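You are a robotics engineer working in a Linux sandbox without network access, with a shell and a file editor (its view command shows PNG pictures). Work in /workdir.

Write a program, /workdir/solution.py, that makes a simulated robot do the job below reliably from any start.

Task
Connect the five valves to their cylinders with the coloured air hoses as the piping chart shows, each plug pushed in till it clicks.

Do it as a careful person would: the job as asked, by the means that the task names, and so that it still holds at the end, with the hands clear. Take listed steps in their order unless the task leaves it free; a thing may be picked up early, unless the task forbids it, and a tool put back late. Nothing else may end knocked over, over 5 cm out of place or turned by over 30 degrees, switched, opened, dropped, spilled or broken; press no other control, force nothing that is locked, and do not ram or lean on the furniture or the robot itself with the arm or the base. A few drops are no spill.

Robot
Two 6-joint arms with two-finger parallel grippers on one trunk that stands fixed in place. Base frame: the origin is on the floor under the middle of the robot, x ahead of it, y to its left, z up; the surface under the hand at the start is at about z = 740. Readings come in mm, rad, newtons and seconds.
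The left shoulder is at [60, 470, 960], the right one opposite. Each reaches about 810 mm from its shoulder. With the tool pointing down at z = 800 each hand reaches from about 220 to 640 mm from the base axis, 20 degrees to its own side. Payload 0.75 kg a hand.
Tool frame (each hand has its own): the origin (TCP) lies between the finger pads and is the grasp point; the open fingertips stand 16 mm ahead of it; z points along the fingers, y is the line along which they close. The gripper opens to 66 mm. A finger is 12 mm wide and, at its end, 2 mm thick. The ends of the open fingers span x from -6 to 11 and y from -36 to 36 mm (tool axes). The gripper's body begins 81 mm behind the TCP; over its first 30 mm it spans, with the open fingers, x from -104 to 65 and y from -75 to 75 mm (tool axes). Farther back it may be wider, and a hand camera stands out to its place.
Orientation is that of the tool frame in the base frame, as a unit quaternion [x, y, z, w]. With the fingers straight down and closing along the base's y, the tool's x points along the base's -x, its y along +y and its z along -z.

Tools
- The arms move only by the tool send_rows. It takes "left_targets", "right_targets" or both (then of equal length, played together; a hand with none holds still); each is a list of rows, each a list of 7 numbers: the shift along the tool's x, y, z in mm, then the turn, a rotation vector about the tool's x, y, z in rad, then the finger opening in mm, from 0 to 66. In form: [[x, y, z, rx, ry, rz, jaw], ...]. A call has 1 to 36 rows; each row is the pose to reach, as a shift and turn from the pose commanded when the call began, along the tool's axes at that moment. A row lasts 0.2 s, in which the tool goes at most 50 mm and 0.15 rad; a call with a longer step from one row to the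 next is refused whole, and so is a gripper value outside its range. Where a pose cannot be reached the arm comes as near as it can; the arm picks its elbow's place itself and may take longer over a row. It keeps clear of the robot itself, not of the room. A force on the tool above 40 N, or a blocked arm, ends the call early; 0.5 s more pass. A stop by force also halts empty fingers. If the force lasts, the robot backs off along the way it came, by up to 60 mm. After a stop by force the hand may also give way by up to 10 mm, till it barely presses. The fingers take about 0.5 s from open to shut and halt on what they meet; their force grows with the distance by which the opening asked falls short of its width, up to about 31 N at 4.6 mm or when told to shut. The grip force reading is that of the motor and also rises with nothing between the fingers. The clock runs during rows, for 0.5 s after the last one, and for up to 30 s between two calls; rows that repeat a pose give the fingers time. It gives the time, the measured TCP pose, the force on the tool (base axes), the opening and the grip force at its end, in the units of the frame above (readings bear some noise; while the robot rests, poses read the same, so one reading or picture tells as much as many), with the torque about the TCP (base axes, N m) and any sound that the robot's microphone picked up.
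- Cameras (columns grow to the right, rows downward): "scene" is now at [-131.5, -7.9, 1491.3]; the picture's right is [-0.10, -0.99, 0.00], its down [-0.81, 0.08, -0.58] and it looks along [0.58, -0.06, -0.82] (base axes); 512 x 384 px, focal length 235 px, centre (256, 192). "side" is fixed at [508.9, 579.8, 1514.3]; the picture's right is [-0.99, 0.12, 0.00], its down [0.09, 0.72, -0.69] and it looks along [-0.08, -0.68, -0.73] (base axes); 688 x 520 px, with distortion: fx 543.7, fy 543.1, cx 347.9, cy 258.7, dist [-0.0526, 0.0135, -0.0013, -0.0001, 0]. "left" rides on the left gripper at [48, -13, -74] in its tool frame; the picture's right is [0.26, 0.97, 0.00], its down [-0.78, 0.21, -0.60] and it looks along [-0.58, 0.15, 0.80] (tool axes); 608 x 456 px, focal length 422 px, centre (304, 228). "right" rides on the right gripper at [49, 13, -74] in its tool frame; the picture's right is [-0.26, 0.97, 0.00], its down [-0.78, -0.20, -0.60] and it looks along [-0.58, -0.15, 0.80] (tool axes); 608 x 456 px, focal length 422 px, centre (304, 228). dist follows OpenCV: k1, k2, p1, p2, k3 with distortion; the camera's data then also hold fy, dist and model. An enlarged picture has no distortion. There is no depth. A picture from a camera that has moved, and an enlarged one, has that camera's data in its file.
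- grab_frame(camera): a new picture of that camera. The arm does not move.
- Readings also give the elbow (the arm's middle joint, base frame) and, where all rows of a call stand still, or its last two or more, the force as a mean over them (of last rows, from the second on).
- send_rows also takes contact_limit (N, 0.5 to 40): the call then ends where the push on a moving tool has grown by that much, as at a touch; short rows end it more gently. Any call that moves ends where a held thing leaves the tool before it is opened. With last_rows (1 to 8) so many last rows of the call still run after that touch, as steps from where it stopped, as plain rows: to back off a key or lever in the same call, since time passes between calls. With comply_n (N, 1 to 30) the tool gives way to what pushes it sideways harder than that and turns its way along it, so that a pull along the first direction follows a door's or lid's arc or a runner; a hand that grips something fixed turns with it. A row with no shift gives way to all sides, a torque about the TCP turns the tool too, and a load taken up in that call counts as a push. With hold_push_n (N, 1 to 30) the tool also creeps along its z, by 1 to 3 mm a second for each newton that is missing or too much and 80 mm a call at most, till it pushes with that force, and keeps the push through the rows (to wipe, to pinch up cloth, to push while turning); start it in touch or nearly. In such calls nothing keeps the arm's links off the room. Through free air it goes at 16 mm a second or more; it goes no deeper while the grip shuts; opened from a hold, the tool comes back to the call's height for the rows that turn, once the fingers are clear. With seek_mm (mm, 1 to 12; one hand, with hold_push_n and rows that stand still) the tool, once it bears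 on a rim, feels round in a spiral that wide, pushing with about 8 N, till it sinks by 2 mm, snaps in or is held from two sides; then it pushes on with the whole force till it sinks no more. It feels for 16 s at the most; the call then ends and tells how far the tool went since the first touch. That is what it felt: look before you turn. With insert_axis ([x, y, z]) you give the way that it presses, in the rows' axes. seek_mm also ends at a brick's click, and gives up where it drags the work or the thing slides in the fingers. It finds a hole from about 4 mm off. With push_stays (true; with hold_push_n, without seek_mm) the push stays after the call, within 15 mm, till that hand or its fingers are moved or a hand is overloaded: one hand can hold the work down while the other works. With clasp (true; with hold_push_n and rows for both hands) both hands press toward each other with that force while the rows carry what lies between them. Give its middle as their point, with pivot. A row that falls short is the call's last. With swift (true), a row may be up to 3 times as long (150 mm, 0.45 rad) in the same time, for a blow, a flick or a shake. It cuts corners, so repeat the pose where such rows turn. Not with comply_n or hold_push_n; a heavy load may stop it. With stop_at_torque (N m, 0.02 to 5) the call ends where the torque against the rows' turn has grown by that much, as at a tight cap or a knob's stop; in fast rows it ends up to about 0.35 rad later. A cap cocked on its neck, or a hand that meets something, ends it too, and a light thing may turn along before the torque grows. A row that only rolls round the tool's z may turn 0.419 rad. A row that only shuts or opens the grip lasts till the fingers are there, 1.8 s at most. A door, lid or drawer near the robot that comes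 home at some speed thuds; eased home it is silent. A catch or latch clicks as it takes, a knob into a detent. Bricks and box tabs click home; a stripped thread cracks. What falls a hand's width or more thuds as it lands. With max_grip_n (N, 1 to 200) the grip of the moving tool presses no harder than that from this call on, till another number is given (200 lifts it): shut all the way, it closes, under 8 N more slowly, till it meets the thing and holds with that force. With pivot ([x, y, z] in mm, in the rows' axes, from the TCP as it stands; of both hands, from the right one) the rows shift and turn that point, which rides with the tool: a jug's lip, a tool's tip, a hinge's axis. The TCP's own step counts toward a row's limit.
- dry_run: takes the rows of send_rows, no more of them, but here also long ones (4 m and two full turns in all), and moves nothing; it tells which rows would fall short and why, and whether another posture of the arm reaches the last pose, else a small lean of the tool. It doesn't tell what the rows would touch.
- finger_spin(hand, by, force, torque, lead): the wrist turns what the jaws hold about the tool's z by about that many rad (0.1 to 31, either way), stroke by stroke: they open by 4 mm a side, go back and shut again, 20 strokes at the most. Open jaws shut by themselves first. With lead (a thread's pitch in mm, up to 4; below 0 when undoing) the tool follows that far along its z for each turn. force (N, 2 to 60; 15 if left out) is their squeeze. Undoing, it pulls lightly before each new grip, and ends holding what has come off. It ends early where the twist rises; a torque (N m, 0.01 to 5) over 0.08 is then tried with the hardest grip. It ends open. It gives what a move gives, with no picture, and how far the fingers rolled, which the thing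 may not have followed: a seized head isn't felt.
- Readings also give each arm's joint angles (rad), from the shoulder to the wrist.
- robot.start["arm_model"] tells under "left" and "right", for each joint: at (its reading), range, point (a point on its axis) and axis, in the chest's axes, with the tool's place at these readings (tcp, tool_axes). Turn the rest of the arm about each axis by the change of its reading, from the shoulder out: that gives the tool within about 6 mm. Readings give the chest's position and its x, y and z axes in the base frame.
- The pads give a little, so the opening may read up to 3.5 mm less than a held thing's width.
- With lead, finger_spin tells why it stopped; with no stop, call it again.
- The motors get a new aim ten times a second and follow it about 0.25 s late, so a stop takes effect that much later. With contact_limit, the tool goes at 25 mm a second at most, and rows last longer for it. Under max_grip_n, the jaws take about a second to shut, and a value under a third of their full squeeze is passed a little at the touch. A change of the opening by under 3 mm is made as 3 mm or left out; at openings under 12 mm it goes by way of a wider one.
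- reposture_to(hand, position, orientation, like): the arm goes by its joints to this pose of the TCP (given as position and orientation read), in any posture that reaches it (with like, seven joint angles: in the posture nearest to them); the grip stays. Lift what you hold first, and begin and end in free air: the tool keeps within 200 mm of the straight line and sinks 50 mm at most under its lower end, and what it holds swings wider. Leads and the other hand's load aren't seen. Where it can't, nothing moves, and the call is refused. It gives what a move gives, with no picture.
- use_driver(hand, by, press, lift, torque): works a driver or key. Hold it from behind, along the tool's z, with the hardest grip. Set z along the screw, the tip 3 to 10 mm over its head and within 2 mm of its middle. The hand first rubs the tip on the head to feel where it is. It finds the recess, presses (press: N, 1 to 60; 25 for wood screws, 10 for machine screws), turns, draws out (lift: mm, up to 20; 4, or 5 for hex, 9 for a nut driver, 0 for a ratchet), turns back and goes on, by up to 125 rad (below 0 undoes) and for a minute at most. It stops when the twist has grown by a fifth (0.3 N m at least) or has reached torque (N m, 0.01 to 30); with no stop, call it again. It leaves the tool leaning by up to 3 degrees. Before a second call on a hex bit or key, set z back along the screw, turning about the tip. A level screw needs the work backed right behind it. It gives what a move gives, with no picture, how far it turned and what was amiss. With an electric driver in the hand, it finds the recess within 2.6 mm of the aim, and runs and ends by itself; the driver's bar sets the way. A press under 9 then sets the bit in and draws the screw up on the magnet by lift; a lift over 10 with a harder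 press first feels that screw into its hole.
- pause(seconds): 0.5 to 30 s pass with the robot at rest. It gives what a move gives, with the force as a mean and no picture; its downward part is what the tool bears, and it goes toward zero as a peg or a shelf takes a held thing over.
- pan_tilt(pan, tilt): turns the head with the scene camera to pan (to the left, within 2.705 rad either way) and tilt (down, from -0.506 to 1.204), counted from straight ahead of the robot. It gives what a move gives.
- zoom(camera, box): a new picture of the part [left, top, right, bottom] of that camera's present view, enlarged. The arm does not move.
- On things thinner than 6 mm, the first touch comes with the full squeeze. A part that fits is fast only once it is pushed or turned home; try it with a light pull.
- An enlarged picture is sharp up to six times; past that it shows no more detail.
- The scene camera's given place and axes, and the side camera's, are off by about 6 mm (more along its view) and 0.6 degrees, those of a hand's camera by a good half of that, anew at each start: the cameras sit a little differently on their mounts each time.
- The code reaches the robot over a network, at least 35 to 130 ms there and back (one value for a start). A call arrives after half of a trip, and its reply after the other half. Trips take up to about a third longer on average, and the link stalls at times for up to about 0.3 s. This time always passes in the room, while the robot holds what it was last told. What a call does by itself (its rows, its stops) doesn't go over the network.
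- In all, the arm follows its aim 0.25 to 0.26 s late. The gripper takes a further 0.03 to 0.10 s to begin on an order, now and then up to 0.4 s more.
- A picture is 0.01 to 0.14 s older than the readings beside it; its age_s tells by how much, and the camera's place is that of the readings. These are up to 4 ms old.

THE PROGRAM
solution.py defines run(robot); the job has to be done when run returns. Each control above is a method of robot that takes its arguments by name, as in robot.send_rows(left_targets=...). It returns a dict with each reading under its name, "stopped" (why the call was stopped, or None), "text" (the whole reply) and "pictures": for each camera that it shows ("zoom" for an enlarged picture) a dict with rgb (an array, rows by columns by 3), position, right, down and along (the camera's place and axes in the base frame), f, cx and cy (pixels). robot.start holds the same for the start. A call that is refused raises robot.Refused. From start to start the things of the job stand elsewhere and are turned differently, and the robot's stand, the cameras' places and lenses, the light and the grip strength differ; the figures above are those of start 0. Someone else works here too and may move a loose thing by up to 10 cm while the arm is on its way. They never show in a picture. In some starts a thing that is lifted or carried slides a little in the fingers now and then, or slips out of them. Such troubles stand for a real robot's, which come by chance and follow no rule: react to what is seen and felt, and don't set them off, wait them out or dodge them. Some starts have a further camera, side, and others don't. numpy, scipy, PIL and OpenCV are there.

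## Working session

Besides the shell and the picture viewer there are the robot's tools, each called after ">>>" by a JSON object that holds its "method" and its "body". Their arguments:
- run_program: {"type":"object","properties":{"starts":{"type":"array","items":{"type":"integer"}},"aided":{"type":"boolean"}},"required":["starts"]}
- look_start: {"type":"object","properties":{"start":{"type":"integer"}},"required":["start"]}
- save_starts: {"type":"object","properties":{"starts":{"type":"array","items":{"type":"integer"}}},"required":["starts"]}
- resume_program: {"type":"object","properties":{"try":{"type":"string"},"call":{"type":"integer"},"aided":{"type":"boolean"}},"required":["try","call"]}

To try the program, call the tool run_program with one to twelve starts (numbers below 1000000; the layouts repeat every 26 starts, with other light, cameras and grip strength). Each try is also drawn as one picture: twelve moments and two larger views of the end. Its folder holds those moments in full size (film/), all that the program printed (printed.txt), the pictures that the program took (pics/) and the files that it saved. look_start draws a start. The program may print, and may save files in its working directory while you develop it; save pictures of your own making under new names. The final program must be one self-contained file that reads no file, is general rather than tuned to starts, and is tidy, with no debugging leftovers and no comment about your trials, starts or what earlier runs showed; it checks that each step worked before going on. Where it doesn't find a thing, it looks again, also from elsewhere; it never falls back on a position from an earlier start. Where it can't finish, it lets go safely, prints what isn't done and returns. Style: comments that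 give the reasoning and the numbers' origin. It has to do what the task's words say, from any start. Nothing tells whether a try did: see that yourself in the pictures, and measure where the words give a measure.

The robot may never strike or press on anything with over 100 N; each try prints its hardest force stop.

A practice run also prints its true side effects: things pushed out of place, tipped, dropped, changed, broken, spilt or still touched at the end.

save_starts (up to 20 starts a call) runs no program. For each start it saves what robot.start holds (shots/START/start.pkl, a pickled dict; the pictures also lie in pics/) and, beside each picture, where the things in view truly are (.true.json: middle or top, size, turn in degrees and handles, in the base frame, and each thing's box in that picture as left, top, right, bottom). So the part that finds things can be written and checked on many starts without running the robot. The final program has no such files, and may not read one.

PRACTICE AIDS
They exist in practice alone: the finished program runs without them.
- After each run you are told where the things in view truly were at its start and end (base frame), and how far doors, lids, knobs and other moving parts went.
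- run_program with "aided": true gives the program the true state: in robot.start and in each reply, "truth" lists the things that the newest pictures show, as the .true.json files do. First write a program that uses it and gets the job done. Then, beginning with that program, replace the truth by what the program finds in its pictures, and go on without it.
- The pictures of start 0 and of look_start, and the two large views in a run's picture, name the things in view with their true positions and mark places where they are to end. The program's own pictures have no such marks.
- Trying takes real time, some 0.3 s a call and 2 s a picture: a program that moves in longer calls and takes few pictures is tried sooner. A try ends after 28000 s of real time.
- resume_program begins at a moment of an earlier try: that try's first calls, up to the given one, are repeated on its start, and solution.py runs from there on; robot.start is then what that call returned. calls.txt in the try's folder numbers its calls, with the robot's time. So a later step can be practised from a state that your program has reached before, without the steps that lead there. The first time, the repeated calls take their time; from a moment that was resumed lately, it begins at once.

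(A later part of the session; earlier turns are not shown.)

```bash
cd /workdir && wc -l src/*.py && cat src/p5_hand.py
```

```text
  121 src/dev.py
  161 src/p1_geometry.py
  197 src/p2_vision.py
  238 src/p3_models.py
  215 src/p4_scene.py
  230 src/p5_hand.py
  182 src/p6_plan.py
  557 src/p7_job.py
 1901 total


# ---------------------------------------------------------------- one arm with its camera

# The joints' springs (N m per rad, shoulder to wrist), from how far they yield to a known push.
STIFFNESS = np.array([69., 240, 240, 23, 100, 9])
# How far the true arm may lie from the motors' reading: joint zeros (degrees), sag of the two weak
# wrist joints (rad per N m), the rack's place as the head camera gave it, and the tool's seat.
DOUBT = np.r_[np.array([1, .5, .4, 3.5, 2, 2.5]) * DEG, .02, .015,
              8, 6, 3, np.array([.1, .1, .4]) * DEG, 1, 1, 1.5, np.full(3, .35 * DEG)]


class Setback(Exception):
    """A step did not work out; the job goes on from a new look at the bench."""


class Link:
    """The robot's controls. A refusal becomes a Setback, and a click counts whichever call reports it."""

    def __init__(self, robot):
        self.robot, self.start, self.clicks = robot, robot.start, 0

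    def __getattr__(self, control):
        def call(**arguments):
            try:
                reply = getattr(self.robot, control)(**arguments)
            except self.robot.Refused as refusal:
                raise Setback(str(refusal))
            self.clicks += any(sound in str(reply.get('heard')) for sound in ('snap', 'click'))
            return reply
        return call


def tool_turn(yaw, lean, roll=0.):
    """The tool pointing down, leant forward, rolled about that forward line and turned to a heading."""
    return spin(Z, yaw) @ spin(X, roll) @ spin(Y, -lean) @ np.diag([-1., 1, -1])


class Hand:
    """Moves one arm in the rack's frame, allowing for its slack, its sag and its false readings."""

    def __init__(self, robot, side):
        self.robot, self.side = robot, side
        self.sign = 1 if side == 'left' else -1
        self.arm = Arm(robot.start, side)
        self.read(robot.start)
        self.aim, self.jaw = self.q.copy(), 66.
        self.rack = np.eye(4)
        self.mount = None  # tool to camera
        self.held, self.clarity = None, 0  # a held plug's pose in the tool's frame, and how well it showed
        self.errors, self.sightings = np.zeros(len(DOUBT)), []
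        self.forget()

    def read(self, reply):
        self.reply = reply
        self.q = np.array(reply[self.side + '_joint angles'], float)[Arm.JOINTS]
        # The angles come rounded to a milliradian, which is 0.7 mm; the tool's place is read finer.
        at = self.arm.pose(self.q)[:3, 3]
        self.q[:3] += np.linalg.solve(self.arm.jacobian(self.q, at)[:3, :3], reply[self.side + '_position'] - at)
        self.gap = reply[self.side + '_finger_gap']

    # ---- where the tool truly is

    def modelled(self, q, errors, load):
        true = q + errors[:6] + np.r_[0, 0, 0, errors[6:8], 0] * load
        return inverse(self.rack @ nudge(errors[8:14])) @ self.arm.pose(true) @ nudge(errors[14:])

    def pose(self, q=None):
        q = self.q if q is None else q
        return inverse(self.fix) @ self.modelled(q, self.errors, self.arm.load(q))

    def angles(self, T):
        """The readings at which the tool has a pose; None out of reach."""
        e = self.errors
        q = self.arm.angles(self.rack @ nudge(e[8:14]) @ self.fix @ T @ inverse(nudge(e[14:])))
        return None if q is None else q - e[:6] - np.r_[0, 0, 0, e[6:8], 0] * self.arm.load(q - e[:6])

    def room(self, T):
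        return self.arm.room(self.angles(T))

    def forget(self):
        """Drops the correction that held near the last place sighted."""
        self.fix, self.fix_cov, self.sighted_at = np.eye(4), spread(2.5, .6), None

    # ---- looking

    def look(self):
        return grab(self.robot, self.side)

    def hide_fingers(self, view, sides=(-1, 1), grow=4):
        for side in sides:
            view.hide(apply(self.mount, finger_hull(self.gap, side)), grow)

    def to_camera(self):
        return self.mount @ inverse(self.pose())

    def find_mount(self, views):
        """Places the camera on the gripper by the open fingers' outline; it is 2 to 4 mm off as given."""
        read = frame(Rotation.from_quat(self.reply[self.side + '_orientation']).as_matrix(),
                     self.reply[self.side + '_position'])
        given, edges = inverse(views[-1].pose) @ read, finger_edges(self.gap)
        matchers, fits = [Matcher(view, 44, 2) for view in views], []
        # At a wrong distance a rib of one finger passes for its outline, so each distance is tried.
        for farther in range(-8, 17, 2):
            scores = sum(matcher.scores(edges, shifted(given, farther * Z)) for matcher in matchers)
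            shift = matchers[0].shifts.reshape(-1, 2)[scores.argmax()] * 95 / views[0].f  # the tips are 95 mm away
            fits.append(Fit(views, lambda eye: edges, lambda x: nudge(x) @ given, spread([3, 3, 4], .35),
                            [12, 8, 5, 3, 2], np.r_[shift, farther, 0, 0, 0]))
        fit = max(fits, key=lambda fit: fit.share)
        self.mount = fit.pose
        return fit.share > .75

    def sight_rack(self, view, y, wide=0):
        """Corrects the pose by the rack round the place y; `wide` (pixels) first searches that far."""
        at, T, here = frame(p=y * Y), self.to_camera(), self.pose()
        if wide:
            matcher, edges = Matcher(view, wide, 2), rack_edges(inverse(T)[:3, 3])
            rolled = [frame(spin(Z, roll)) @ T for roll in np.arange(-8, 9, 1.6) * DEG * wide / 80]
            (_, (du, dv)), T = max(((matcher.best(edges, T), T) for T in rolled), key=lambda match: match[0][0])
            T = nudge([0, 0, 0, -dv / view.f, du / view.f, 0]) @ T
            prior, reaches = spread(12, 3), [14, 10, 7, 5, 3, 2, 2]
        elif self.sighted_at is None:
            prior, reaches = self.fix_cov, [12, 8, 5, 3, 2, 2]
        else:
            # The readings hold to about a fiftieth of the way gone since.
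            gone = np.linalg.norm(here[:3, 3] - self.sighted_at)
            prior, reaches = self.fix_cov + spread(.3 + gone / 50, .08 + gone / 300), [6, 4, 2, 2]
        fit = Fit([view], rack_edges, lambda x: T @ at @ nudge(x) @ inverse(at), prior, reaches)
        if fit.share < .6 or fit.count < 25:
            return None
        self.fix = self.modelled(self.q, self.errors, self.arm.load(self.q)) @ inverse(self.mount) @ fit.pose
        self.fix_cov, self.sighted_at = fit.cov, self.pose()[:3, 3]
        # The arm's model is good to about 0.7 mm and 0.15 degrees at best.
        weight = np.linalg.inv(np.linalg.cholesky(
            np.linalg.inv(fit.info + np.linalg.inv(spread(30, 10))) + spread(.7, .15)))
        return self.q.copy(), self.arm.load(self.q), inverse(at) @ inverse(fit.pose) @ self.mount, at, weight

    def learn(self, sighting):
        """Fits the arm's errors to all the sightings of the rack so far."""
        self.sightings.append(sighting)

        def misses(u):
            return np.concatenate([u] + [weight @ numbers(seen @ inverse(self.modelled(q, u * DOUBT, load)) @ at)
                                         for q, load, seen, at, weight in self.sightings])

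        self.errors = DOUBT * least_squares(misses, self.errors / DOUBT, loss='soft_l1', f_scale=2, max_nfev=8).x
        self.forget()

    # ---- moving

    def slack(self, q):
        """The aim's lead over each joint as it moves down and up: sag under load, and friction.

        The friction is taken at four fifths of its size, so that a reversal errs on the short side.
        """
        load = self.arm.load(q)
        sag = -np.array([0, 2.15, 1.8, 10, 5.8, 0]) * load
        friction = np.array([2, 4.8, 2.7, 3.3, 4.3, 3.5]) + np.array([0, 1, 1.5, 6, 0, 0]) * abs(load)
        return (sag - .8 * friction) / 1000, (sag + .8 * friction) / 1000

    def send(self, aims):
        """Sends the motors through joint aims; raises Setback if the robot stops short."""
        aims = list(aims) + [aims[-1]]
        for first in range(0, len(aims), 36):
            origin = inverse(self.arm.pose(self.aim))
            rows = [[*map(float, numbers(origin @ self.arm.pose(aim))), float(self.jaw)] for aim in aims[first:first + 36]]
            self.read(self.robot.send_rows(**{self.side + '_targets': rows}))
            self.aim = aims[first:first + 36][-1]
            if self.reply['stopped']:
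                self.aim = self.q + np.mean(self.slack(self.q), 0)
                raise Setback(self.reply['stopped'])

    def follow(self, route, pace=1.):
        """Moves freely through joint angles, leading each joint by its slack in the way that it turns."""
        aims, q, lead = [], self.q, self.aim - self.q
        for goal in route:
            low, high = self.slack(goal)
            still = np.array([.3, .3, .3, 1.5, 1, 3]) / 1000  # turns that shift the tool by 0.2 mm or less
            lead = np.where(goal - q > still, high, np.where(goal - q < -still, low, np.clip(lead, low, high)))
            last = aims[-1] if aims else self.aim
            step = numbers(inverse(self.arm.pose(last)) @ self.arm.pose(goal + lead))
            count = int(max(np.linalg.norm(step[:3]) / 40, np.linalg.norm(step[3:]) / .12,
                            abs(goal + lead - last).max() / .15) / pace) + 1
            aims += [last + (goal + lead - last) * (i + 1) / count for i in range(count)]
            q = goal
        self.send(aims)
        self.aim = self.q + np.clip(self.aim - self.q, *self.slack(self.q))

    def step_to(self, T, pace=.5):
        """A short move through free air."""
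        q = self.angles(T)
        if self.arm.room(q) < -.02:
            raise Setback('out of reach')
        self.follow([q], pace)

    def glide(self, shift):
        """Shifts the aim without turning it.

        Small turns reach the motors in jumps of some 10 mrad, which throw the tool about by 2 mm;
        plain shifts that keep their direction are followed to 0.3 mm.
        """
        aim = self.arm.angles(shifted(self.arm.pose(self.aim), self.rack[:3, :3] @ shift))
        if self.arm.room(aim) < -.1:
            raise Setback('out of reach')
        self.send([aim])

    def press(self, T, lead, force, at):
        """Aims at a pose, plus the slack `lead`, plus what the joints' springs need for a force at a point."""
        q = self.angles(T)
        if q is None:
            raise Setback('out of reach')
        J = self.arm.jacobian(q, apply(self.arm.pose(q) @ inverse(T), at))
        aim = q + lead + J[:3].T @ (self.rack[:3, :3] @ force) / 1000 / STIFFNESS
        count = int(abs(aim - self.aim).max() / .04) + 2
        self.send([self.aim + (aim - self.aim) * (i + 1) / count for i in range(count)])

    def relax(self):
        """Takes off whatever force the aim holds."""
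        rest = self.q + np.mean(self.slack(self.q), 0)
        self.send([self.aim + (rest - self.aim) * share for share in (.34, .67, 1)])

    def set_jaw(self, opening):
        self.jaw = opening
        self.send([self.aim] * 2)

    def reposture(self, T):
        """Lets the robot find its own way to a pose of the base frame."""
        self.read(self.robot.reposture_to(hand=self.side, position=[float(v) for v in T[:3, 3]],
                                          orientation=Rotation.from_matrix(T[:3, :3]).as_quat().tolist()))
        self.aim = self.arm.angles(T)
```

```bash
cd /workdir && cat src/p6_plan.py
```

```text
# ---------------------------------------------------------------- keeping clear, and choosing grips

# Leant this far, the housing on the gripper's back stays in front of the cylinders' heads,
# and the camera looks at the port from just above the plug.
LEAN = 40 * DEG
OPENING = 27.  # leaves 5 mm beside the sleeve, and passes between seated plugs


def skin(xs, ys, zs, pitch=14):
    """Points over a box."""
    axes = [np.linspace(a, b, int(abs(b - a) / pitch) + 2) for a, b in (xs, ys, zs)]
    grid = np.stack(np.meshgrid(*axes, indexing='ij'), -1)
    inner = np.zeros(grid.shape[:3], bool)
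    inner[1:-1, 1:-1, 1:-1] = True
    return grid[~inner]


# The gripper in the tool's axes: rail, motor and wrist, housing, camera; and one finger, y from its pad.
BODY = np.vstack([skin((-28, 28), (-75, 75), (-81, -108)), skin((-32, 32), (-38, 38), (-108, -270), 22),
                  skin((-105, -28), (-22, 22), (-97, -138)), skin((38, 65), (-25, 25), (-72, -98))])
DIGIT = np.vstack([FINGER[:3] + (FINGER[[5, 4, 3]] - FINGER[:3]) * share for share in np.arange(0, 1.1, .25)]
                  + [skin((-24, 28), (0, 36), (-45, -81), 18)])


def gripper_points(gap):
    finger = DIGIT + gap / 2 * Y
    return np.vstack([finger, finger * (1, -1, 1), BODY])


def rack_clearance(points):
    outside = np.maximum(np.maximum(RACK_BOXES[:, 0] - points[:, None], points[:, None] - RACK_BOXES[:, 1]), 0)
    return np.sqrt((outside ** 2).sum(-1).min())


def clearance(hand, T, gap, survey):
    """The gripper's least distance from the rack, from foreign things and from the robot's own base plate."""
    points = apply(T, gripper_points(gap))
    base = apply(hand.rack, points)
    plate = np.maximum(base[:, 0] - 160, base[:, 2] - 840).min()
    near = points[points[:, 0] > -40]
    return min(rack_clearance(near) if len(near) else 40, survey.clearance(points), plate)


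def level(plug):
    """A plug's frame without its roll."""
    return frame(spin(Z, heading(plug)) @ spin(Y, -np.arcsin(np.clip(plug[2, 0], -1, 1))), plug[:3, 3])


class Grip:
    """A way to hold a plug by its sleeve: the tool's lean and roll, facing the tip or (backward) the hose."""

    def __init__(self, lean, roll, backward=False):
        self.lean, self.roll, self.backward = lean, roll, backward
        # The pads reach past the sleeve's axis until the lower fingertip is at the bench.
        down = np.array([np.sin(lean), 0, np.cos(lean)])
        past = (8 - 7 * abs(np.sin(roll))) / np.cos(roll)
        tip, along = np.array([4.1, 0, 14.5]), np.array([.1, 0, 1])  # the pad's middle line
        touch = tip + along * ((FINGER[:3] @ down).max() - past - tip @ down) / (along @ down)
        R = tool_turn(np.pi * backward, lean, roll)
        self.tool = frame(R, GRIP * X - R @ touch)  # in the plug's frame

    def poses(self, plug):
        """Where the tool looks from afar, where it looks from just above, and where it grips."""
        T = level(plug) @ self.tool
        back = -spin(Z, heading(plug) + np.pi * self.backward)[:, 0] * (.3 + self.lean)
        return shifted(T, 62 * back + 55 * Z), shifted(T, 11 * back + 22 * Z), T

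    def cost(self, hand, plug, survey, spare=0.):
        """How awkward this grip is here, or None if it cannot be had; `spare` asks for more room."""
        poses = self.poses(plug)
        room = min(hand.room(T) for T in poses[::-2])
        if room < .04 + spare / 100:
            return None
        clear = min(clearance(hand, T, OPENING, survey) for T in poses[::-2])
        if clear < 5 + spare:
            return None
        return abs(self.roll) / DEG + 5 * self.backward + 200 * max(0, .15 - room) + 2 * max(0, 14 - clear)


PLUGGING_GRIPS = [Grip(LEAN, roll * DEG) for roll in (0, -12, 12, -24, 24)]
MOVING_GRIPS = [Grip(lean * DEG, roll * DEG, backward) for roll in (0, -18, 18, -36, 36)
                for backward in (False, True) for lean in (20, 40, 0)]
# A bare hose is only 6 mm high, so both fingertips have to come down flat on the bench.
HOSE_GRIPS = [Grip(lean * DEG, 0, backward) for lean in (0, 15) for backward in (False, True)]


def best_grip(grips, hand, plug, survey, spare=0.):
    """(cost, grip), or None."""
    best = None
    for grip in grips:
        cost = grip.cost(hand, plug, survey, spare)
        if cost is not None and (best is None or cost < best[0]):
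            best = cost, grip
            if cost < 6:
                break
    return best


def unrolled(held):
    """A held plug's frame (in the tool's) rolled so that its y lies along the tool's."""
    z = unit(np.cross(held[:3, 0], Y))
    return frame(np.c_[held[:3, 0], np.cross(z, held[:3, 0]), z], held[:3, 3])


def centred(held):
    """A held plug's frame as the pads leave it: midway between them, and parallel to them."""
    axis = unit(held[:3, 0] * (1, 0, 1))
    return frame(np.c_[axis, Y, np.cross(axis, Y)], held[:3, 3] * (1, 0, 1))


def offering(held, tip, roll):
    """The tool's pose that holds the plug along X with its tip at a point."""
    return frame(spin(X, roll), np.asarray(tip) - TIP * X) @ inverse(unrolled(held))


def port_roll(hand, held, port):
    """(cost, roll): the least roll about the port's axis at which the arm can push a held plug home."""
    best = None
    for roll in np.array([0, -8, 8, -16, 16, -24, 24, -32, 32]) * DEG:
        first, home = (offering(held, (x, PORT_Y[port], 0), roll) for x in (-55, 14))
        room = min(hand.room(first), hand.room(home))
        clear = rack_clearance(apply(home, gripper_points(OPENING)))
        if room > .04 and clear > 2:
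            cost = abs(roll) / DEG + 300 * max(0, .16 - room) + 3 * max(0, 10 - clear)
            best = min(best or (cost, roll), (cost, roll))
    return best


def route(hand, waypoints):
    """Joint angles along straight lines through poses, bending the line where it is hard to follow."""
    angles, start = [], hand.pose()
    for goal in waypoints:
        way = numbers(inverse(start) @ goal)
        count = int(max(np.linalg.norm(way[:3]) / 75, np.linalg.norm(way[3:]) / .35)) + 1
        line = [hand.angles(between(start, goal, (i + 1) / count)) for i in range(count)]
        if hand.arm.room(line[-1]) < -.02:
            return None
        angles += [q for q in line[:-1] if hand.arm.room(q) > .08] + line[-1:]
        start = goal
    return angles


def route_clearance(hand, angles, survey, gap, loaded):
    """The least clearance on the way, leaving out the first 15 mm, where the tool is known to be free."""
    least, last, start = 99., hand.q, hand.pose()[:3, 3]
    for q in angles:
        count = int(abs(q - last).max() / .07) + 1
        for i in range(count):
            T = hand.pose(last + (q - last) * (i + 1) / count)
            if np.linalg.norm(T[:3, 3] - start) > 15:
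                points = apply(T, np.vstack([gripper_points(gap)[::3], loaded]))
                least = min(least, clearance(hand, T, gap, survey), points[:, 2].min() - BENCH - 10,
                            rack_clearance(points[-len(loaded):]))
        last = q
    return least


def travel(hand, goal, survey, height, held=None, pace=1.):
    """Goes to a pose at no less than a height on the way, and higher or farther from the rack if need be."""
    start = hand.pose()
    loaded = np.zeros((1, 3)) if held is None else apply(held, [[TIP, 0, 0], [0, 0, 0]])
    gap = max(hand.gap, hand.jaw)
    wanted = min(14., clearance(hand, goal, gap, survey) - 3, clearance(hand, start, gap, survey))
    best = None
    for rise, back in ((0, 0), (0, -100), (50, -100), (50, -160), (130, -120), (130, -200), (220, -150)):
        raised = [frame(T[:3, :3], (min(T[0, 3], back), T[1, 3], max(T[2, 3], height + rise))) for T in (start, goal)]
        stops = [T for T, end in zip(raised, (start, goal)) if abs(T - end).max() > 8 and hand.room(T) > 0]
        angles = route(hand, stops + [goal])
        if angles is None:
            break
        clear = route_clearance(hand, angles, survey, gap, loaded)
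        if best is None or clear > best[0]:
            best = clear, angles
        if clear >= wanted:
            break
    if best is None or best[0] < min(3., wanted):
        raise Setback('no clear way')
    hand.follow(best[1], pace)
    if np.linalg.norm(hand.pose()[:3, 3] - goal[:3, 3]) > 25:  # a free arm arrives within 10 mm
        raise Setback('something holds the hand back')
```

```bash
cd /workdir && cat src/p7_job.py; cat src/dev.py
```

```text
# ---------------------------------------------------------------- the job

BENCH_Z = 740.  # the height given for the work surface; the hands' cameras correct it
MOST_PUSH = 20.
HEAD_TURNS = ((-.05, .85), (-.15, .7), (.1, .95), (-.3, .8), (.25, .8))  # pan and tilt

HANG = 490.  # held this high, a hose's other plug hangs clear of all that lies on the bench

# A hand takes a hose at `handle`, which is its plug or (`bare`) the hose itself. It lays that down at
# `place`, or else plugs it in; if the other plug is loose, it first brings that to lie at `far`.
Step = collections.namedtuple('Step', 'cost colour port hand grip handle bare place far', defaults=(False, None, None))


class Job:
    def __init__(self, robot):
        self.robot = Link(robot)
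        self.hands = [Hand(self.robot, side) for side in ('left', 'right')]
        self.head_turns = list(HEAD_TURNS)
        self.colours = self.survey = self.whole = self.camera = None
        self.seated = set()
        self.history = []  # the steps so far that have not seated a plug
        self.reachers = {}  # per port, the hands that can serve it, with their costs

    # ---- getting to know the place

    @staticmethod
    def parking(hand):
        """High over the arm's own corner of the bench, out of the head camera's way (base frame)."""
        return frame(tool_turn(-hand.sign * 10 * DEG, 10 * DEG), (330, hand.sign * 430, 1000))

    def park(self, hand):
        hand.forget()
        try:
            travel(hand, hand.pose(hand.arm.angles(self.parking(hand))), self.survey, BENCH + 110)
        except Setback:
            with contextlib.suppress(Setback):
                hand.step_to(shifted(hand.pose(), 90 * Z - 30 * X))
            hand.reposture(self.parking(hand))

    def bench_views(self):
        corners = list(itertools.product((190, 620), (-560, 440), (BENCH_Z,))) + [(560, 0, BENCH_Z + 150)]
        return zoom_tiles(self.robot, self.whole, np.array(corners))

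    def look_round(self):
        """Finds the rack, and reads the chart if that is still to do, with the head turned anew for each try."""
        while self.head_turns:
            pan, tilt = self.head_turns.pop(0)
            self.robot.pan_tilt(pan=pan, tilt=tilt)
            self.whole = grab(self.robot, 'scene')
            views = self.bench_views()
            found = locate_rack(views, BENCH_Z)
            if found is None:
                continue
            rack, self.camera = found
            self.survey = Survey(views, self.camera)
            if self.colours:
                return True
            for hand in self.hands:
                hand.rack = rack
            column = self.whole.pixels(inverse(self.camera)[:3, 3])[0]
            for edges in sheets(self.whole, column)[:4]:
                self.colours = read_chart(zoom(self.robot, 'scene', edges))
                if self.colours:
                    return True
        return False

    def calibrate(self, hand):
        """Learns the arm's errors from the rack, seen first from afar and then from the sides."""
        s, middle = hand.sign, 150 if hand.sign > 0 else -170
        stands = [(-220, 0, 220, 0, 15), (-200, 0, 130, 0, 28), (-150, 150, 90, -40, 30), (-190, -110, 80, 40, 36),
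                  (-260, 60, 170, -15, 25), (-230, -60, 140, 15, 30), (-160, 0, 60, 0, 40)]
        views = [hand.look()]
        for x, y, z, yaw, lean in stands:
            T = frame(tool_turn(s * yaw * DEG, lean * DEG), (x, middle + s * y, z))
            if len(hand.sightings) == 4 or hand.room(T) < .05:
                continue
            try:
                travel(hand, T, self.survey, BENCH + 110)
            except Setback:
                continue
            view = hand.look()
            if hand.mount is None or len(views) < 4:
                views.append(view)
                if not hand.find_mount(views):
                    continue
            hand.hide_fingers(view)
            sighting = hand.sight_rack(view, middle, (80, 40, 24)[min(len(hand.sightings), 2)])
            if sighting:
                hand.learn(sighting)
            hand.forget()
            view.hidden[:] = 0
        self.park(hand)
        return len(hand.sightings) >= 2

    # ---- taking a plug and laying it down

    @staticmethod
    def spot(hand, step, expected, doubt):
        """The handle's pose by the hand's camera, or None if it does not show where it is expected."""
        view, T = hand.look(), hand.to_camera()
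        hand.hide_fingers(view)
        if step.bare:
            found = find_hose(view, step.colour, T @ expected)
            return None if found is None else inverse(T) @ found
        fit = fit_plug(view, step.colour, T @ level(expected), doubt)
        return inverse(T) @ fit.pose if fit.share > .55 else None

    def take(self, step):
        """Grips a plug or a hose that lies on the bench, and lifts it."""
        hand, grip, handle = step.hand, step.grip, step.handle
        hand.jaw = 40.
        travel(hand, grip.poses(handle)[0], self.survey, BENCH + 110)
        seen = self.spot(hand, step, handle, spread([7, 6, 3.5], [40, 3, 5]))
        hand.jaw = OPENING
        if seen is None:
            # Another hose may cross the line of sight; from higher up it does not.
            hand.step_to(shifted(grip.poses(handle)[1], 45 * Z))
            seen = self.spot(hand, step, handle, spread([7, 6, 3.5], [40, 5, 7]))
        if seen is None:
            raise Setback('it is not where it was')
        for _ in range(3):
            handle = seen
            if grip.cost(hand, handle, self.survey, -4) is None:
                raise Setback('it lies awkwardly')
            hand.step_to(grip.poses(handle)[1])
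            seen = self.spot(hand, step, handle, spread([3.5, 2.5, 2], [40, 2, 2.5]))
            if seen is None:
                break
            off = numbers(inverse(hand.pose()) @ grip.poses(seen)[1])
            if np.linalg.norm(off[:3]) < 7 and np.linalg.norm(off[3:]) < 5 * DEG:
                handle = seen
                break
        goal = grip.poses(handle)[2]
        hand.step_to(shifted(goal, 13 * Z))
        # The last 1.5 mm make sure that the fingertips are down at the bench.
        for above in (7, 2, -1.5):
            hand.glide(goal[:3, 3] + above * Z - hand.pose()[:3, 3])
        if hand.pose()[2, 3] - goal[2, 3] > 3.5:
            # A fingertip stands on something beside the plug; nearer the plug it slips down between the two.
            hand.set_jaw(11. if step.bare else 19.)
            hand.glide(-4 * Z)
            if hand.pose()[2, 3] - goal[2, 3] > 4.5:
                raise Setback('something is in the way of a finger')
        hand.set_jaw(0.)
        self.check_grip(step)
        hand.held = centred(inverse(hand.pose()) @ handle)
        hand.step_to(shifted(hand.pose(), 45 * Z))
        self.check_grip(step)

    @staticmethod
    def check_grip(step):
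        """The pads give by some 1.5 mm on the 15 mm sleeve and on the 6 mm hose."""
        if abs(step.hand.gap - (4.7 if step.bare else 13.7)) > 2.5:
            raise Setback('the fingers shut to %.0f mm' % step.hand.gap)

    def feel(self, hand, view, colour, search):
        """Sees how the plug lies in the fingers; it searches if told to, or if the plug seems to have slid."""
        hidden, view.hidden = view.hidden, np.zeros_like(view.hidden)
        hand.hide_fingers(view, (-hand.sign,), 2)
        # Against the rack the plug's outline is too unsure to tell its distance any better.
        ray = unit(inverse(hand.mount @ hand.held)[:3, 3])
        flat = np.eye(6) - .8 * np.outer(np.r_[ray, 0, 0, 0], np.r_[ray, 0, 0, 0])
        fit = fit_plug(view, colour, hand.mount @ hand.held, flat @ spread([.3, .15, .3], [1, .5, .25]) @ flat, False)
        if search or fit.share < hand.clarity - .15:
            other = fit_plug(view, colour, hand.mount @ centred(hand.held), spread([3.5, .4, 2.5], [40, 4, .7]))
            if other.share > fit.share + .1 or not hand.clarity:
                fit = other
            hand.clarity = fit.share
        view.hidden = hidden
        if fit.share < .4:
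            raise Setback('the plug does not show in the fingers')
        hand.held = inverse(hand.mount) @ fit.pose

    def lay_down(self, step, place):
        """Lays what the hand holds at a place on the bench."""
        hand, T = step.hand, step.grip.poses(place)[2]
        travel(hand, shifted(T, 30 * Z), self.survey, BENCH + 60, hand.held, .6)
        hand.step_to(shifted(T, 3 * Z))
        self.let_go(step)

    @staticmethod
    def let_go(step):
        step.hand.held = None
        step.hand.set_jaw(55. if step.bare else OPENING)  # a bent hose would stay wedged in a narrow gap
        step.hand.step_to(shifted(step.hand.pose(), 45 * Z - 10 * X))

    @staticmethod
    def dangling(held, point, height):
        """The tool's pose from which a hose hangs over a point; it droops some 70 mm behind the tip."""
        return offering(held, (min(point[0] + 100, -75), point[1], BENCH + height), 0)

    def pay_out(self, step):
        """Draws the hose up out of all the others, and lays it on top of them from `far` toward its port.

        So its second plug comes to lie where it is easy to take, and no finished loop can trap it.
        """
        hand, start = step.hand, step.handle[:3, 3]
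        ups = [self.dangling(hand.held, start - 60 * X, height) for height in np.arange(HANG, 100, -70)]
        tops = [T for T in ups if hand.room(T) > .1][:1] + [self.dangling(hand.held, step.far, HANG)]
        for T in tops:
            travel(hand, T, self.survey, BENCH + 110, hand.held, .5)
        # Going down as much as sideways lays the hose neither taut nor slack.
        corner = np.array([step.far[0], PORT_Y[step.port]])
        travel(hand, self.dangling(hand.held, corner, HANG - 30 - abs(corner[1] - step.far[1])),
               self.survey, BENCH + 75, hand.held, .4)

    # ---- plugging it in

    def align(self, hand, colour, port, search=False, wide=0):
        """Places both the plug and the port by one picture."""
        view = hand.look()
        self.feel(hand, view, colour, search)
        hand.hide_fingers(view)
        view.hide(apply(hand.mount @ hand.held, PLUG_HULL), 3)
        for other in self.seated:
            view.hide(apply(hand.to_camera() @ seat(other), PLUG_HULL), 5)
        return hand.sight_rack(view, PORT_Y[port], wide)

    @staticmethod
    def tip(hand, port):
        return apply(hand.pose() @ hand.held, TIP * X) - PORT_Y[port] * Y

    def approach(self, hand, colour, port, aim):
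        """Brings the tip up to the port's face at the point `aim` (y, z), without a joint reversing."""
        for x in (-34, -25, -18, -12, -7.5, -4, -1.5, 1):
            tip = self.tip(hand, port)
            step = x - tip[0]
            if step > .7:
                hand.glide(np.r_[step, np.clip(.8 * (aim - tip[1:]), -.45 * step, .45 * step)])
            if x in (-18, -7.5):
                self.align(hand, colour, port)
            if x == -1.5:
                lead, touch = hand.aim - hand.q, self.tip(hand, port)[1:]
        return lead, touch

    def push(self, hand, port, roll, lead, patience):
        """Pushes along the port's axis, harder whenever the plug stalls, until it clicks.

        A tip that has not sunk in at `patience` newtons has missed the bore.
        """
        mouth, force, clicks = PORT_Y[port] * Y, 2., self.robot.clicks
        goal = self.tip(hand, port)
        for _ in range(20):
            before = self.tip(hand, port)
            # At its mouth the bore centres the tip, and from there the push keeps its line.
            goal = np.r_[before[0] + 1.2, (before if before[0] < 2.5 else goal)[1:]]
            hand.press(offering(hand.held, mouth + goal, roll), lead, force * X, mouth)
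            depth = self.tip(hand, port)[0]
            if self.robot.clicks > clicks:
                return
            if depth - before[0] < 1.2:
                if force >= MOST_PUSH or (force >= patience and depth < 2):
                    return
                force += 3

    def insert(self, hand, colour, port, roll):
        """Offers the held plug to the port until it clicks, aiming a little differently after each miss."""
        mouth, misses, clicks = PORT_Y[port] * Y, [], self.robot.clicks
        offer = lambda *point: offering(hand.held, mouth + point, roll)
        travel(hand, offer(-62, 0, 2), self.survey, BENCH + 90, hand.held, .6)
        sighting = self.align(hand, colour, port)
        if sighting is None:
            hand.step_to(offer(-70, 0, 20))
            sighting = self.align(hand, colour, port, wide=24)
        if sighting is None:
            raise Setback('the port does not show')
        for attempt in range(7):
            hand.step_to(offer(-45, 0, 0))
            lead, touch = self.approach(hand, colour, port, next_try(misses))
            with contextlib.suppress(Setback):
                self.push(hand, port, roll, lead, 5 + 6 * (attempt % 3 == 2))
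            with contextlib.suppress(Setback):
                hand.relax()
            if self.robot.clicks > clicks:
                return sighting
            if self.tip(hand, port)[0] < 5.5:
                misses.append(touch)
            for back in (4, 10):
                hand.step_to(shifted(hand.pose(), -back * X))
            hand.step_to(offer(-62, 0, 2))
            self.align(hand, colour, port, True)
            self.check_hold(hand, colour, port)
        raise Setback('the plug does not go in')

    def check_hold(self, hand, colour, port):
        """A plug that shows badly, or sits at the very fingertips, is better taken anew than pushed.

        Black shows less against the fingers, and each earlier step for the port lowers the demand.
        """
        excuse = .03 * sum(step.port == port for step in self.history) + .13 * (colour == 'black')
        if hand.clarity < .56 - excuse or apply(hand.held, GRIP * X) @ (np.sin(LEAN), 0, np.cos(LEAN)) > 16.5:
            raise Setback('the plug sits badly in the fingers')

    def plug_in(self, step):
        hand, colour, port, clicks = step.hand, step.colour, step.port, self.robot.clicks
        hand.clarity = 0
        self.feel(hand, hand.look(), colour, True)
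        self.check_hold(hand, colour, port)
        way = port_roll(hand, hand.held, port)
        if way is None:
            raise Setback('the port is out of reach with this grip')
        if step.far is not None:
            self.pay_out(step)
        try:
            sighting = self.insert(hand, colour, port, way[1])
        finally:
            if self.robot.clicks > clicks:
                self.seated.add(port)
                hand.held = None
        hand.set_jaw(OPENING - 3)
        T = hand.pose()
        hand.step_to(shifted(T, -14 * X + 14 * T[:3, :3] @ [-np.sin(LEAN), 0, -np.cos(LEAN)]))
        hand.step_to(shifted(T, -55 * X + 55 * Z))
        hand.learn(sighting)

    # ---- choosing what to do
< truncated lines 319-419 >
...], way[0])), line[i]) @ frame(p=-GRIP * X)
            # Near the rack a hose may hang in the air, where the head camera misplaces it.
            cost = i + 150 * self.crowding(colour, handle, 5) + max(0, line[i, 0] + 60)
            handles.append((cost + self.repeats(colour, handle, True), handle, 5 * i + hidden))
        handles = [h for h in sorted(handles, key=lambda h: h[0])
                   if any(best_grip(HOSE_GRIPS, hand, h[1], self.survey) for hand in self.hands)]
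        for cost, handle, ahead in handles[:4]:
            step = self.moving(colour, port, handle, ahead)
            if step:
                return step._replace(cost=step.cost + cost + 40)
        return None

    def repeats(self, colour, handle, moves):
        """What it costs to grip a hose where a step of the same kind has gripped it before."""
        return sum(55 for step in self.history if step.colour == colour and (step.place is not None) == moves
                   and np.linalg.norm(step.handle[:3, 3] - handle[:3, 3]) < 25)

    def step_for(self, colour):
        """The cheapest way to get on with a hose; the roundabout ways are worked out only if they can win."""
        port, ends = self.empty_ports(colour)[0], self.loose_ends(colour)
        plugs, steps = [plug for plug, _ in ends if plug is not None], []
        for way, least, weight in ((self.direct, 0, 130), (self.moving, 40, 70)):
            for plug in plugs:
                extra = weight * self.crowding(colour, plug) + self.repeats(colour, plug, least > 0)
                if not any(step.cost < least + extra for step in steps) and (step := way(colour, port, plug)):
                    steps.append(step._replace(cost=step.cost + extra))
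        if not any(step.cost < 110 for step in steps):
            steps += [self.tugging(colour, port, line) for _, line in ends]
        return cheapest(steps)

    def next_step(self):
        """The next step: a hose that is begun is finished, or else the easiest one is begun.

        Among equals the one nearest the rack comes first, since the others' loops would cover its plugs.
        """
        steps = []
        for colour in COLOURS:
            empty = self.empty_ports(colour)
            if empty:
                self.reachers[empty[-1]] = self.hands_for(empty[-1])
                if len(empty) == 2:
                    self.reachers[empty[0]] = self.far_ends(colour, *empty)
                step = self.step_for(colour)
                if step:
                    earlier = [other for other in self.history if other.port == step.port]
                    begun = len(empty) == 1 or any(other.colour == colour for other in self.history[-1:])
                    order = -self.survey.lines[colour][:, 0].mean() / 2 - 200 * begun + 50 * max(0, len(earlier) - 2)
                    steps.append(step._replace(cost=step.cost + order))
        return cheapest(steps)

    # ---- doing it

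    def recover(self, step):
        """After a setback: takes the force off, and lays down what the hand holds.

        It goes back to where it was taken, unless the hose has been paid out; then it lies on in line with that.
        """
        hand, mouth = step.hand, PORT_Y[step.port] * Y
        with contextlib.suppress(Setback):
            hand.relax()
        if hand.held is not None and hand.gap > 2:
            places = [step.handle]
            if np.linalg.norm(self.tip(hand, step.port)) < 90:
                with contextlib.suppress(Setback):
                    hand.step_to(shifted(hand.pose(), -20 * X))
                if step.far is not None:
                    places = sorted((frame(spin(Z, -hand.sign * turn * DEG), mouth + (x, hand.sign * dy, LYING))
                                     for turn in (70, 35) for x in (-150, -190, -120) for dy in (0, 40, -40)),
                                    key=lambda place: self.crowding(step.colour, place, 10)) + places
            for place in [p for p in places if step.grip.cost(hand, p, self.survey, -4) is not None][:2]:
                with contextlib.suppress(Setback):
                    return self.lay_down(step, place)
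        with contextlib.suppress(Setback):
            self.let_go(step)

    def carry_out(self, step):
        try:
            self.take(step)
            if step.place is None:
                self.plug_in(step)
            else:
                self.lay_down(step, step.place)
        except (Setback, np.linalg.LinAlgError) as setback:
            print('Setback with the %s hose for %s: %s' % (step.colour, PORTS[step.port], setback))
            self.recover(step)
        if step.port not in self.seated:
            self.history.append(step)
        self.park(step.hand)

    def check_ports(self):
        """Looks at the bench afresh. A port counts as empty again if its plug lies on the bench instead."""
        self.survey = Survey(self.bench_views(), self.camera)
        for port, colour in enumerate(self.colours):
            loose = len(set(self.ports(colour)) - self.seated)
            if len(self.survey.plugs[colour]) > loose and not self.survey.shows_plug(port, colour):
                self.seated.discard(port)

    def work(self):
        for hand in self.hands:
            hand.reposture(self.parking(hand))
        if not self.look_round():
            raise Setback('the rack or the chart cannot be made out')
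        for hand in self.hands:
            if not self.calibrate(hand):
                raise Setback('the %s hand does not see the rack' % hand.side)
        # Ten plugs take about fifteen steps; four times as many leave room for bad luck.
        for _ in range(60):
            self.check_ports()
            if len(self.seated) == len(PORTS):
                return
            step = self.next_step()
            if step:
                self.carry_out(step)
            elif not self.look_round():
                raise Setback('no loose plug can be seen or reached')
        self.check_ports()


def cheapest(steps):
    return min(filter(None, steps), key=lambda step: step.cost, default=None)


def next_try(misses):
    """The likeliest place of the bore (y, z), given where the tip has met the face."""
    places = np.mgrid[-4:4.1:.25, -4:4.1:.25].reshape(2, -1).T
    odds = (1 + (places ** 2).sum(1) / 1.5) ** -2
    for miss in misses:
        odds *= 1 - .85 * np.exp(-(((places - miss) ** 2).sum(1) / .9) ** 2)
    return places[cv2.GaussianBlur(odds.reshape(33, 33), (0, 0), 2).argmax()]


def run(robot):
    job = Job(robot)
    try:
        job.work()
    except Setback as setback:
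        print('Stopped: %s' % setback)
    empty = [name for port, name in enumerate(PORTS) if port not in job.seated]
    print('Not connected: ' + ', '.join(empty) if empty else 'All ten plugs have clicked into their ports.')


# ================= DEV LOGGING (not part of the final program)
import pickle, time, traceback, os
np.set_printoptions(precision=1, suppress=True, linewidth=220)
LOG = []; T0 = time.time(); STATE = dict(n=0, truth=None, t=0, k=0, out=[])
def say(*a):
    STATE['out'].append('[%d %.0fs] ' % (STATE['n'], STATE['t']) + ' '.join(str(x) for x in a))
class Spy:
    def __init__(s, robot): s.r = robot; s.start = robot.start; s.Refused = robot.Refused
    def __getattr__(s, name):
        def call(**k):
            r = getattr(s.r, name)(**k); STATE['n'] += 1; STATE['t'] = r.get('time_s', STATE['t'])
            if r.get('truth'): STATE['truth'] = r['truth']
            if r['stopped']: say('STOPPED', r['stopped'][:200])
            for l in r['text'].split('\n'):
                if 'heard' in l: say(l)
            return r
        return call
def _img(view, k=1):
    im = (255 * (np.clip(view.rgb[..., ::-1], 0, 255) / 255.) ** .7).astype('uint8')
    return cv2.resize(im, None, fx=k, fy=k, interpolation=cv2.INTER_CUBIC)
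def _draw(view, model, T, im, k=1):
    E, uv, n, sc = project_edges(view, model(inverse(T)[:3, 3]), T)
    if len(E):
        d, f = find_edges(view, E, uv, n, 2); good = f & (abs(d) < 2.5 * np.hypot(E[ACCURACY] * sc, .25))
        for p, g in zip(uv, good): cv2.circle(im, tuple(int(v * 16) for v in p * k - .5), 12, (255, 255, 0) if g else (0, 0, 255), -1, cv2.LINE_AA, 4)
def _save(tag, im, flip=True):
    im = np.ascontiguousarray(im[::-1, ::-1]) if flip else im
    cv2.imwrite('d%04d_%s.jpg' % (STATE['n'], tag), im, [1, 88])
def _patch(owner, name, after=None, before=None):
    old = getattr(owner, name) if owner else globals()[name]
    def new(*a, **k):
        if before: before(*a, **k)
        out = old(*a, **k)
        if after: after(out, *a, **k)
        return out
    setattr(owner, name, new) if owner else globals().__setitem__(name, new)
def _true(colour, near, hand):
    best = None
    for t in STATE['truth'] or []:
        if t['name'] == colour + ' hose plug':
            p = apply(inverse(hand.rack @ nudge(hand.errors[8:14])), t['centre'])
            if best is None or np.linalg.norm(p - near) < np.linalg.norm(best - near): best = p
    return None if best is None else best - near
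_lastfit = {}
def _fit_plug(fit, view, colour, T, prior, search=True):
    _lastfit['plug'] = (view, colour, fit, view.hidden.copy())
    if search: say('    search share %.2f x' % fit.share, fit.x[:3], fit.x[3:] / DEG)
    LOG.append(dict(kind='plugfit', n=STATE['n'], colour=colour, T=T, prior=prior, search=search, pose=fit.pose, share=fit.share, f=view.f))
_patch(None, 'fit_plug', _fit_plug)
def _plugpic(im=None, T=None):
    view, colour, fit, hidden = _lastfit['plug']; h, view.hidden = view.hidden, hidden
    im = _img(view) if im is None else im
    _draw(view, lambda e: plug_edges(e, colour), fit.pose if T is None else T, im); view.hidden = h
    return im
def _desc(T): return '%s yaw %.0f pitch %.1f' % (T[:3, 3], heading(T) / DEG, np.arcsin(T[2, 0]) / DEG)
_old_spot = Job.spot
def _spot(hand, step, expected, doubt):
    plug = _old_spot(hand, step, expected, doubt)
    if plug is None: say(' spot NONE')
    else: say(' spot', _desc(plug), 'moved', plug[:3, 3] - expected[:3, 3])
    if not step.bare: _save('spot', _plugpic())
    return plug
Job.spot = staticmethod(_spot)
def _hose(F, view, colour, T):
    im = _img(view)
    for G, c in ((T, (0, 0, 255)), (F, (255, 255, 0))):
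        if G is not None: cv2.polylines(im, [view.pixels(apply(G, [[GRIP - 18, 0, -5], [GRIP + 18, 0, -5]])).astype(int)], False, c, 1)
    _save('spot', im)
_patch(None, 'find_hose', _hose)
def _held(held): return 'held %s lean %.1f skew %.1f' % (apply(held, GRIP * X), np.arctan2(held[2, 0], -held[0, 0]) / DEG, np.arcsin(held[1, 0]) / DEG)
_patch(Job, 'take', lambda out, job, s: say(' took gap', s.hand.gap, _held(s.hand.held)), lambda job, s: say('TAKE', s.hand.side, s.colour, PORTS[s.port], _desc(s.handle), 'lean %.0f roll %.0f' % (s.grip.lean / DEG, s.grip.roll / DEG), 'back' * s.grip.backward, 'BARE' * bool(s.bare), 'crowd %.2f cost %.0f' % (job.crowding(s.colour, s.handle), s.cost)) or STATE.update(k=STATE['k'] + 1))
_patch(Job, 'lay_down', None, lambda job, s, place: (STATE.pop('port', None), say('LAY', _desc(place))))
def _feel(out, job, hand, view, colour, search):
    if 'felt' not in STATE: say(' felt', _held(hand.held), 'share %.2f' % hand.clarity); _save('took', _plugpic(None, hand.mount @ hand.held)); STATE['felt'] = 1
_patch(Job, 'feel', _feel)
def _sight(out, hand, view, y, wide=0):
    im = _img(view); _draw(view, rack_edges, hand.to_camera(), im); _lastfit['rack'] = im
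    if wide: say(' sight', hand.side, out is not None, numbers(hand.fix)[:3], numbers(hand.fix)[3:] / DEG); _save('cal', im)
_patch(Hand, 'sight_rack', _sight)
def _align(out, job, hand, colour, port, search=False, wide=0):
    P = hand.pose() @ hand.held; at = frame(p=PORT_Y[port] * Y); fx = numbers(inverse(at) @ hand.fix @ at)
    say('  align tip', job.tip(hand, port), 'dir %.1f %.1f' % (heading(P) / DEG, np.arcsin(P[2, 0]) / DEG), _held(hand.held), 'share %.2f' % _lastfit['plug'][2].share, 'rack', out is not None, 'fix', fx[:3], fx[3:] / DEG)
    _save('align', _plugpic(_lastfit['rack'], hand.mount @ hand.held)); STATE['port'] = port
_patch(Job, 'align', _align)
_patch(Job, 'plug_in', lambda *a: say('SEATED'), lambda job, s: (say('PLUG', s.colour, PORTS[s.port], np.round((port_roll(s.hand, s.hand.held, s.port) or (0, 0))[1] / DEG), 'far', s.far), STATE.pop('port', None), STATE.pop('felt', None)))
_patch(Job, 'push', lambda out, job, hand, port, *a: say('  push', job.robot.clicks > len(job.seated), 'f', STATE.get('lastf'), 'depth %.1f' % job.tip(hand, port)[0], 'lag0 %.0f' % (1e3 * (hand.aim - hand.q)[0])), lambda job, hand, port, *a: say('  touch', job.tip(hand, port)))
_patch(Hand, 'press', None, lambda hand, T, lead, force, at: STATE.update(force=force[0], lastf=force[0]))
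def _sent(out, hand, aims):
    LOG.append(dict(kind='move', n=STATE['n'], side=hand.side, q=hand.q, aim=hand.aim, pose=hand.pose(), gap=hand.gap, F=hand.reply[hand.side + '_wrist_force']))
    if 'port' in STATE and hand.held is not None:
        P = hand.pose() @ hand.held
        say('     tip', Job.tip(hand, STATE['port']), 'dir %.1f %.1f' % (heading(P) / DEG, np.arcsin(P[2, 0]) / DEG), 'f', STATE.pop('force', ''), 'F', np.array(hand.reply[hand.side + '_wrist_force']), 'lag', np.round((hand.aim - hand.q) * 1e3).astype(int))
_patch(Hand, 'send', _sent)
def _survey(out, S, views, camera):
    STATE.pop('port', None)
    im = (255 * (S.image[..., ::-1] / 255) ** .75).astype('uint8')
    cv2.drawContours(im, cv2.findContours(np.uint8(S.open), cv2.RETR_LIST, cv2.CHAIN_APPROX_NONE)[0], -1, (255, 0, 255), 1)
    px = lambda p: (int((p[1] - S.YS[0]) / 2), int((p[0] - S.XS[0]) / 2))
    for c, l in S.lines.items():
        if len(l): [cv2.circle(im, px(p), 4, (255, 255, 255), 1) for p in l[[0, -1]]]
    for c, l in S.plugs.items():
        for F in l: cv2.arrowedLine(im, px(F[:3, 3]), px(apply(F, [50, 0, 0])), (255, 255, 255), 1)
    _save('survey', im); LOG.append(dict(kind='survey', n=STATE['n'], camera=camera, count=len(views), truth=STATE['truth']))
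_patch(Survey, '__init__', _survey)
_print = print
def print(*a): say('PRINT', *a)
def run(robot):
    job = Job(Spy(robot))
    try:
        if 'RESUME' in globals(): RESUME(job)
        job.work()
    except Exception: say(traceback.format_exc()); _print(traceback.format_exc()[-500:])
    _print('seated', len(job.seated), 'steps', STATE['k'], 'cpu %.0f' % time.process_time(), 'real %.0f' % (time.time() - T0))
    open('dev.txt', 'w').write('\n'.join(STATE['out']) + '\n')
    pickle.dump(dict(log=LOG, colours=job.colours, hands=[dict(side=h.side, rack=h.rack, mount=h.mount, errors=h.errors) for h in job.hands]), open('log.pkl', 'wb'))
_old_travel = travel
def travel(hand, goal, survey, height, held=None, pace=1.):
    _old_travel(hand, goal, survey, height, held, pace)
    if held is not None: say('  carried', (hand.pose() @ held)[:3, 3], 'err', hand.pose()[:3, 3] - goal[:3, 3], 'F', np.array(hand.reply[hand.side + '_wrist_force']))
```

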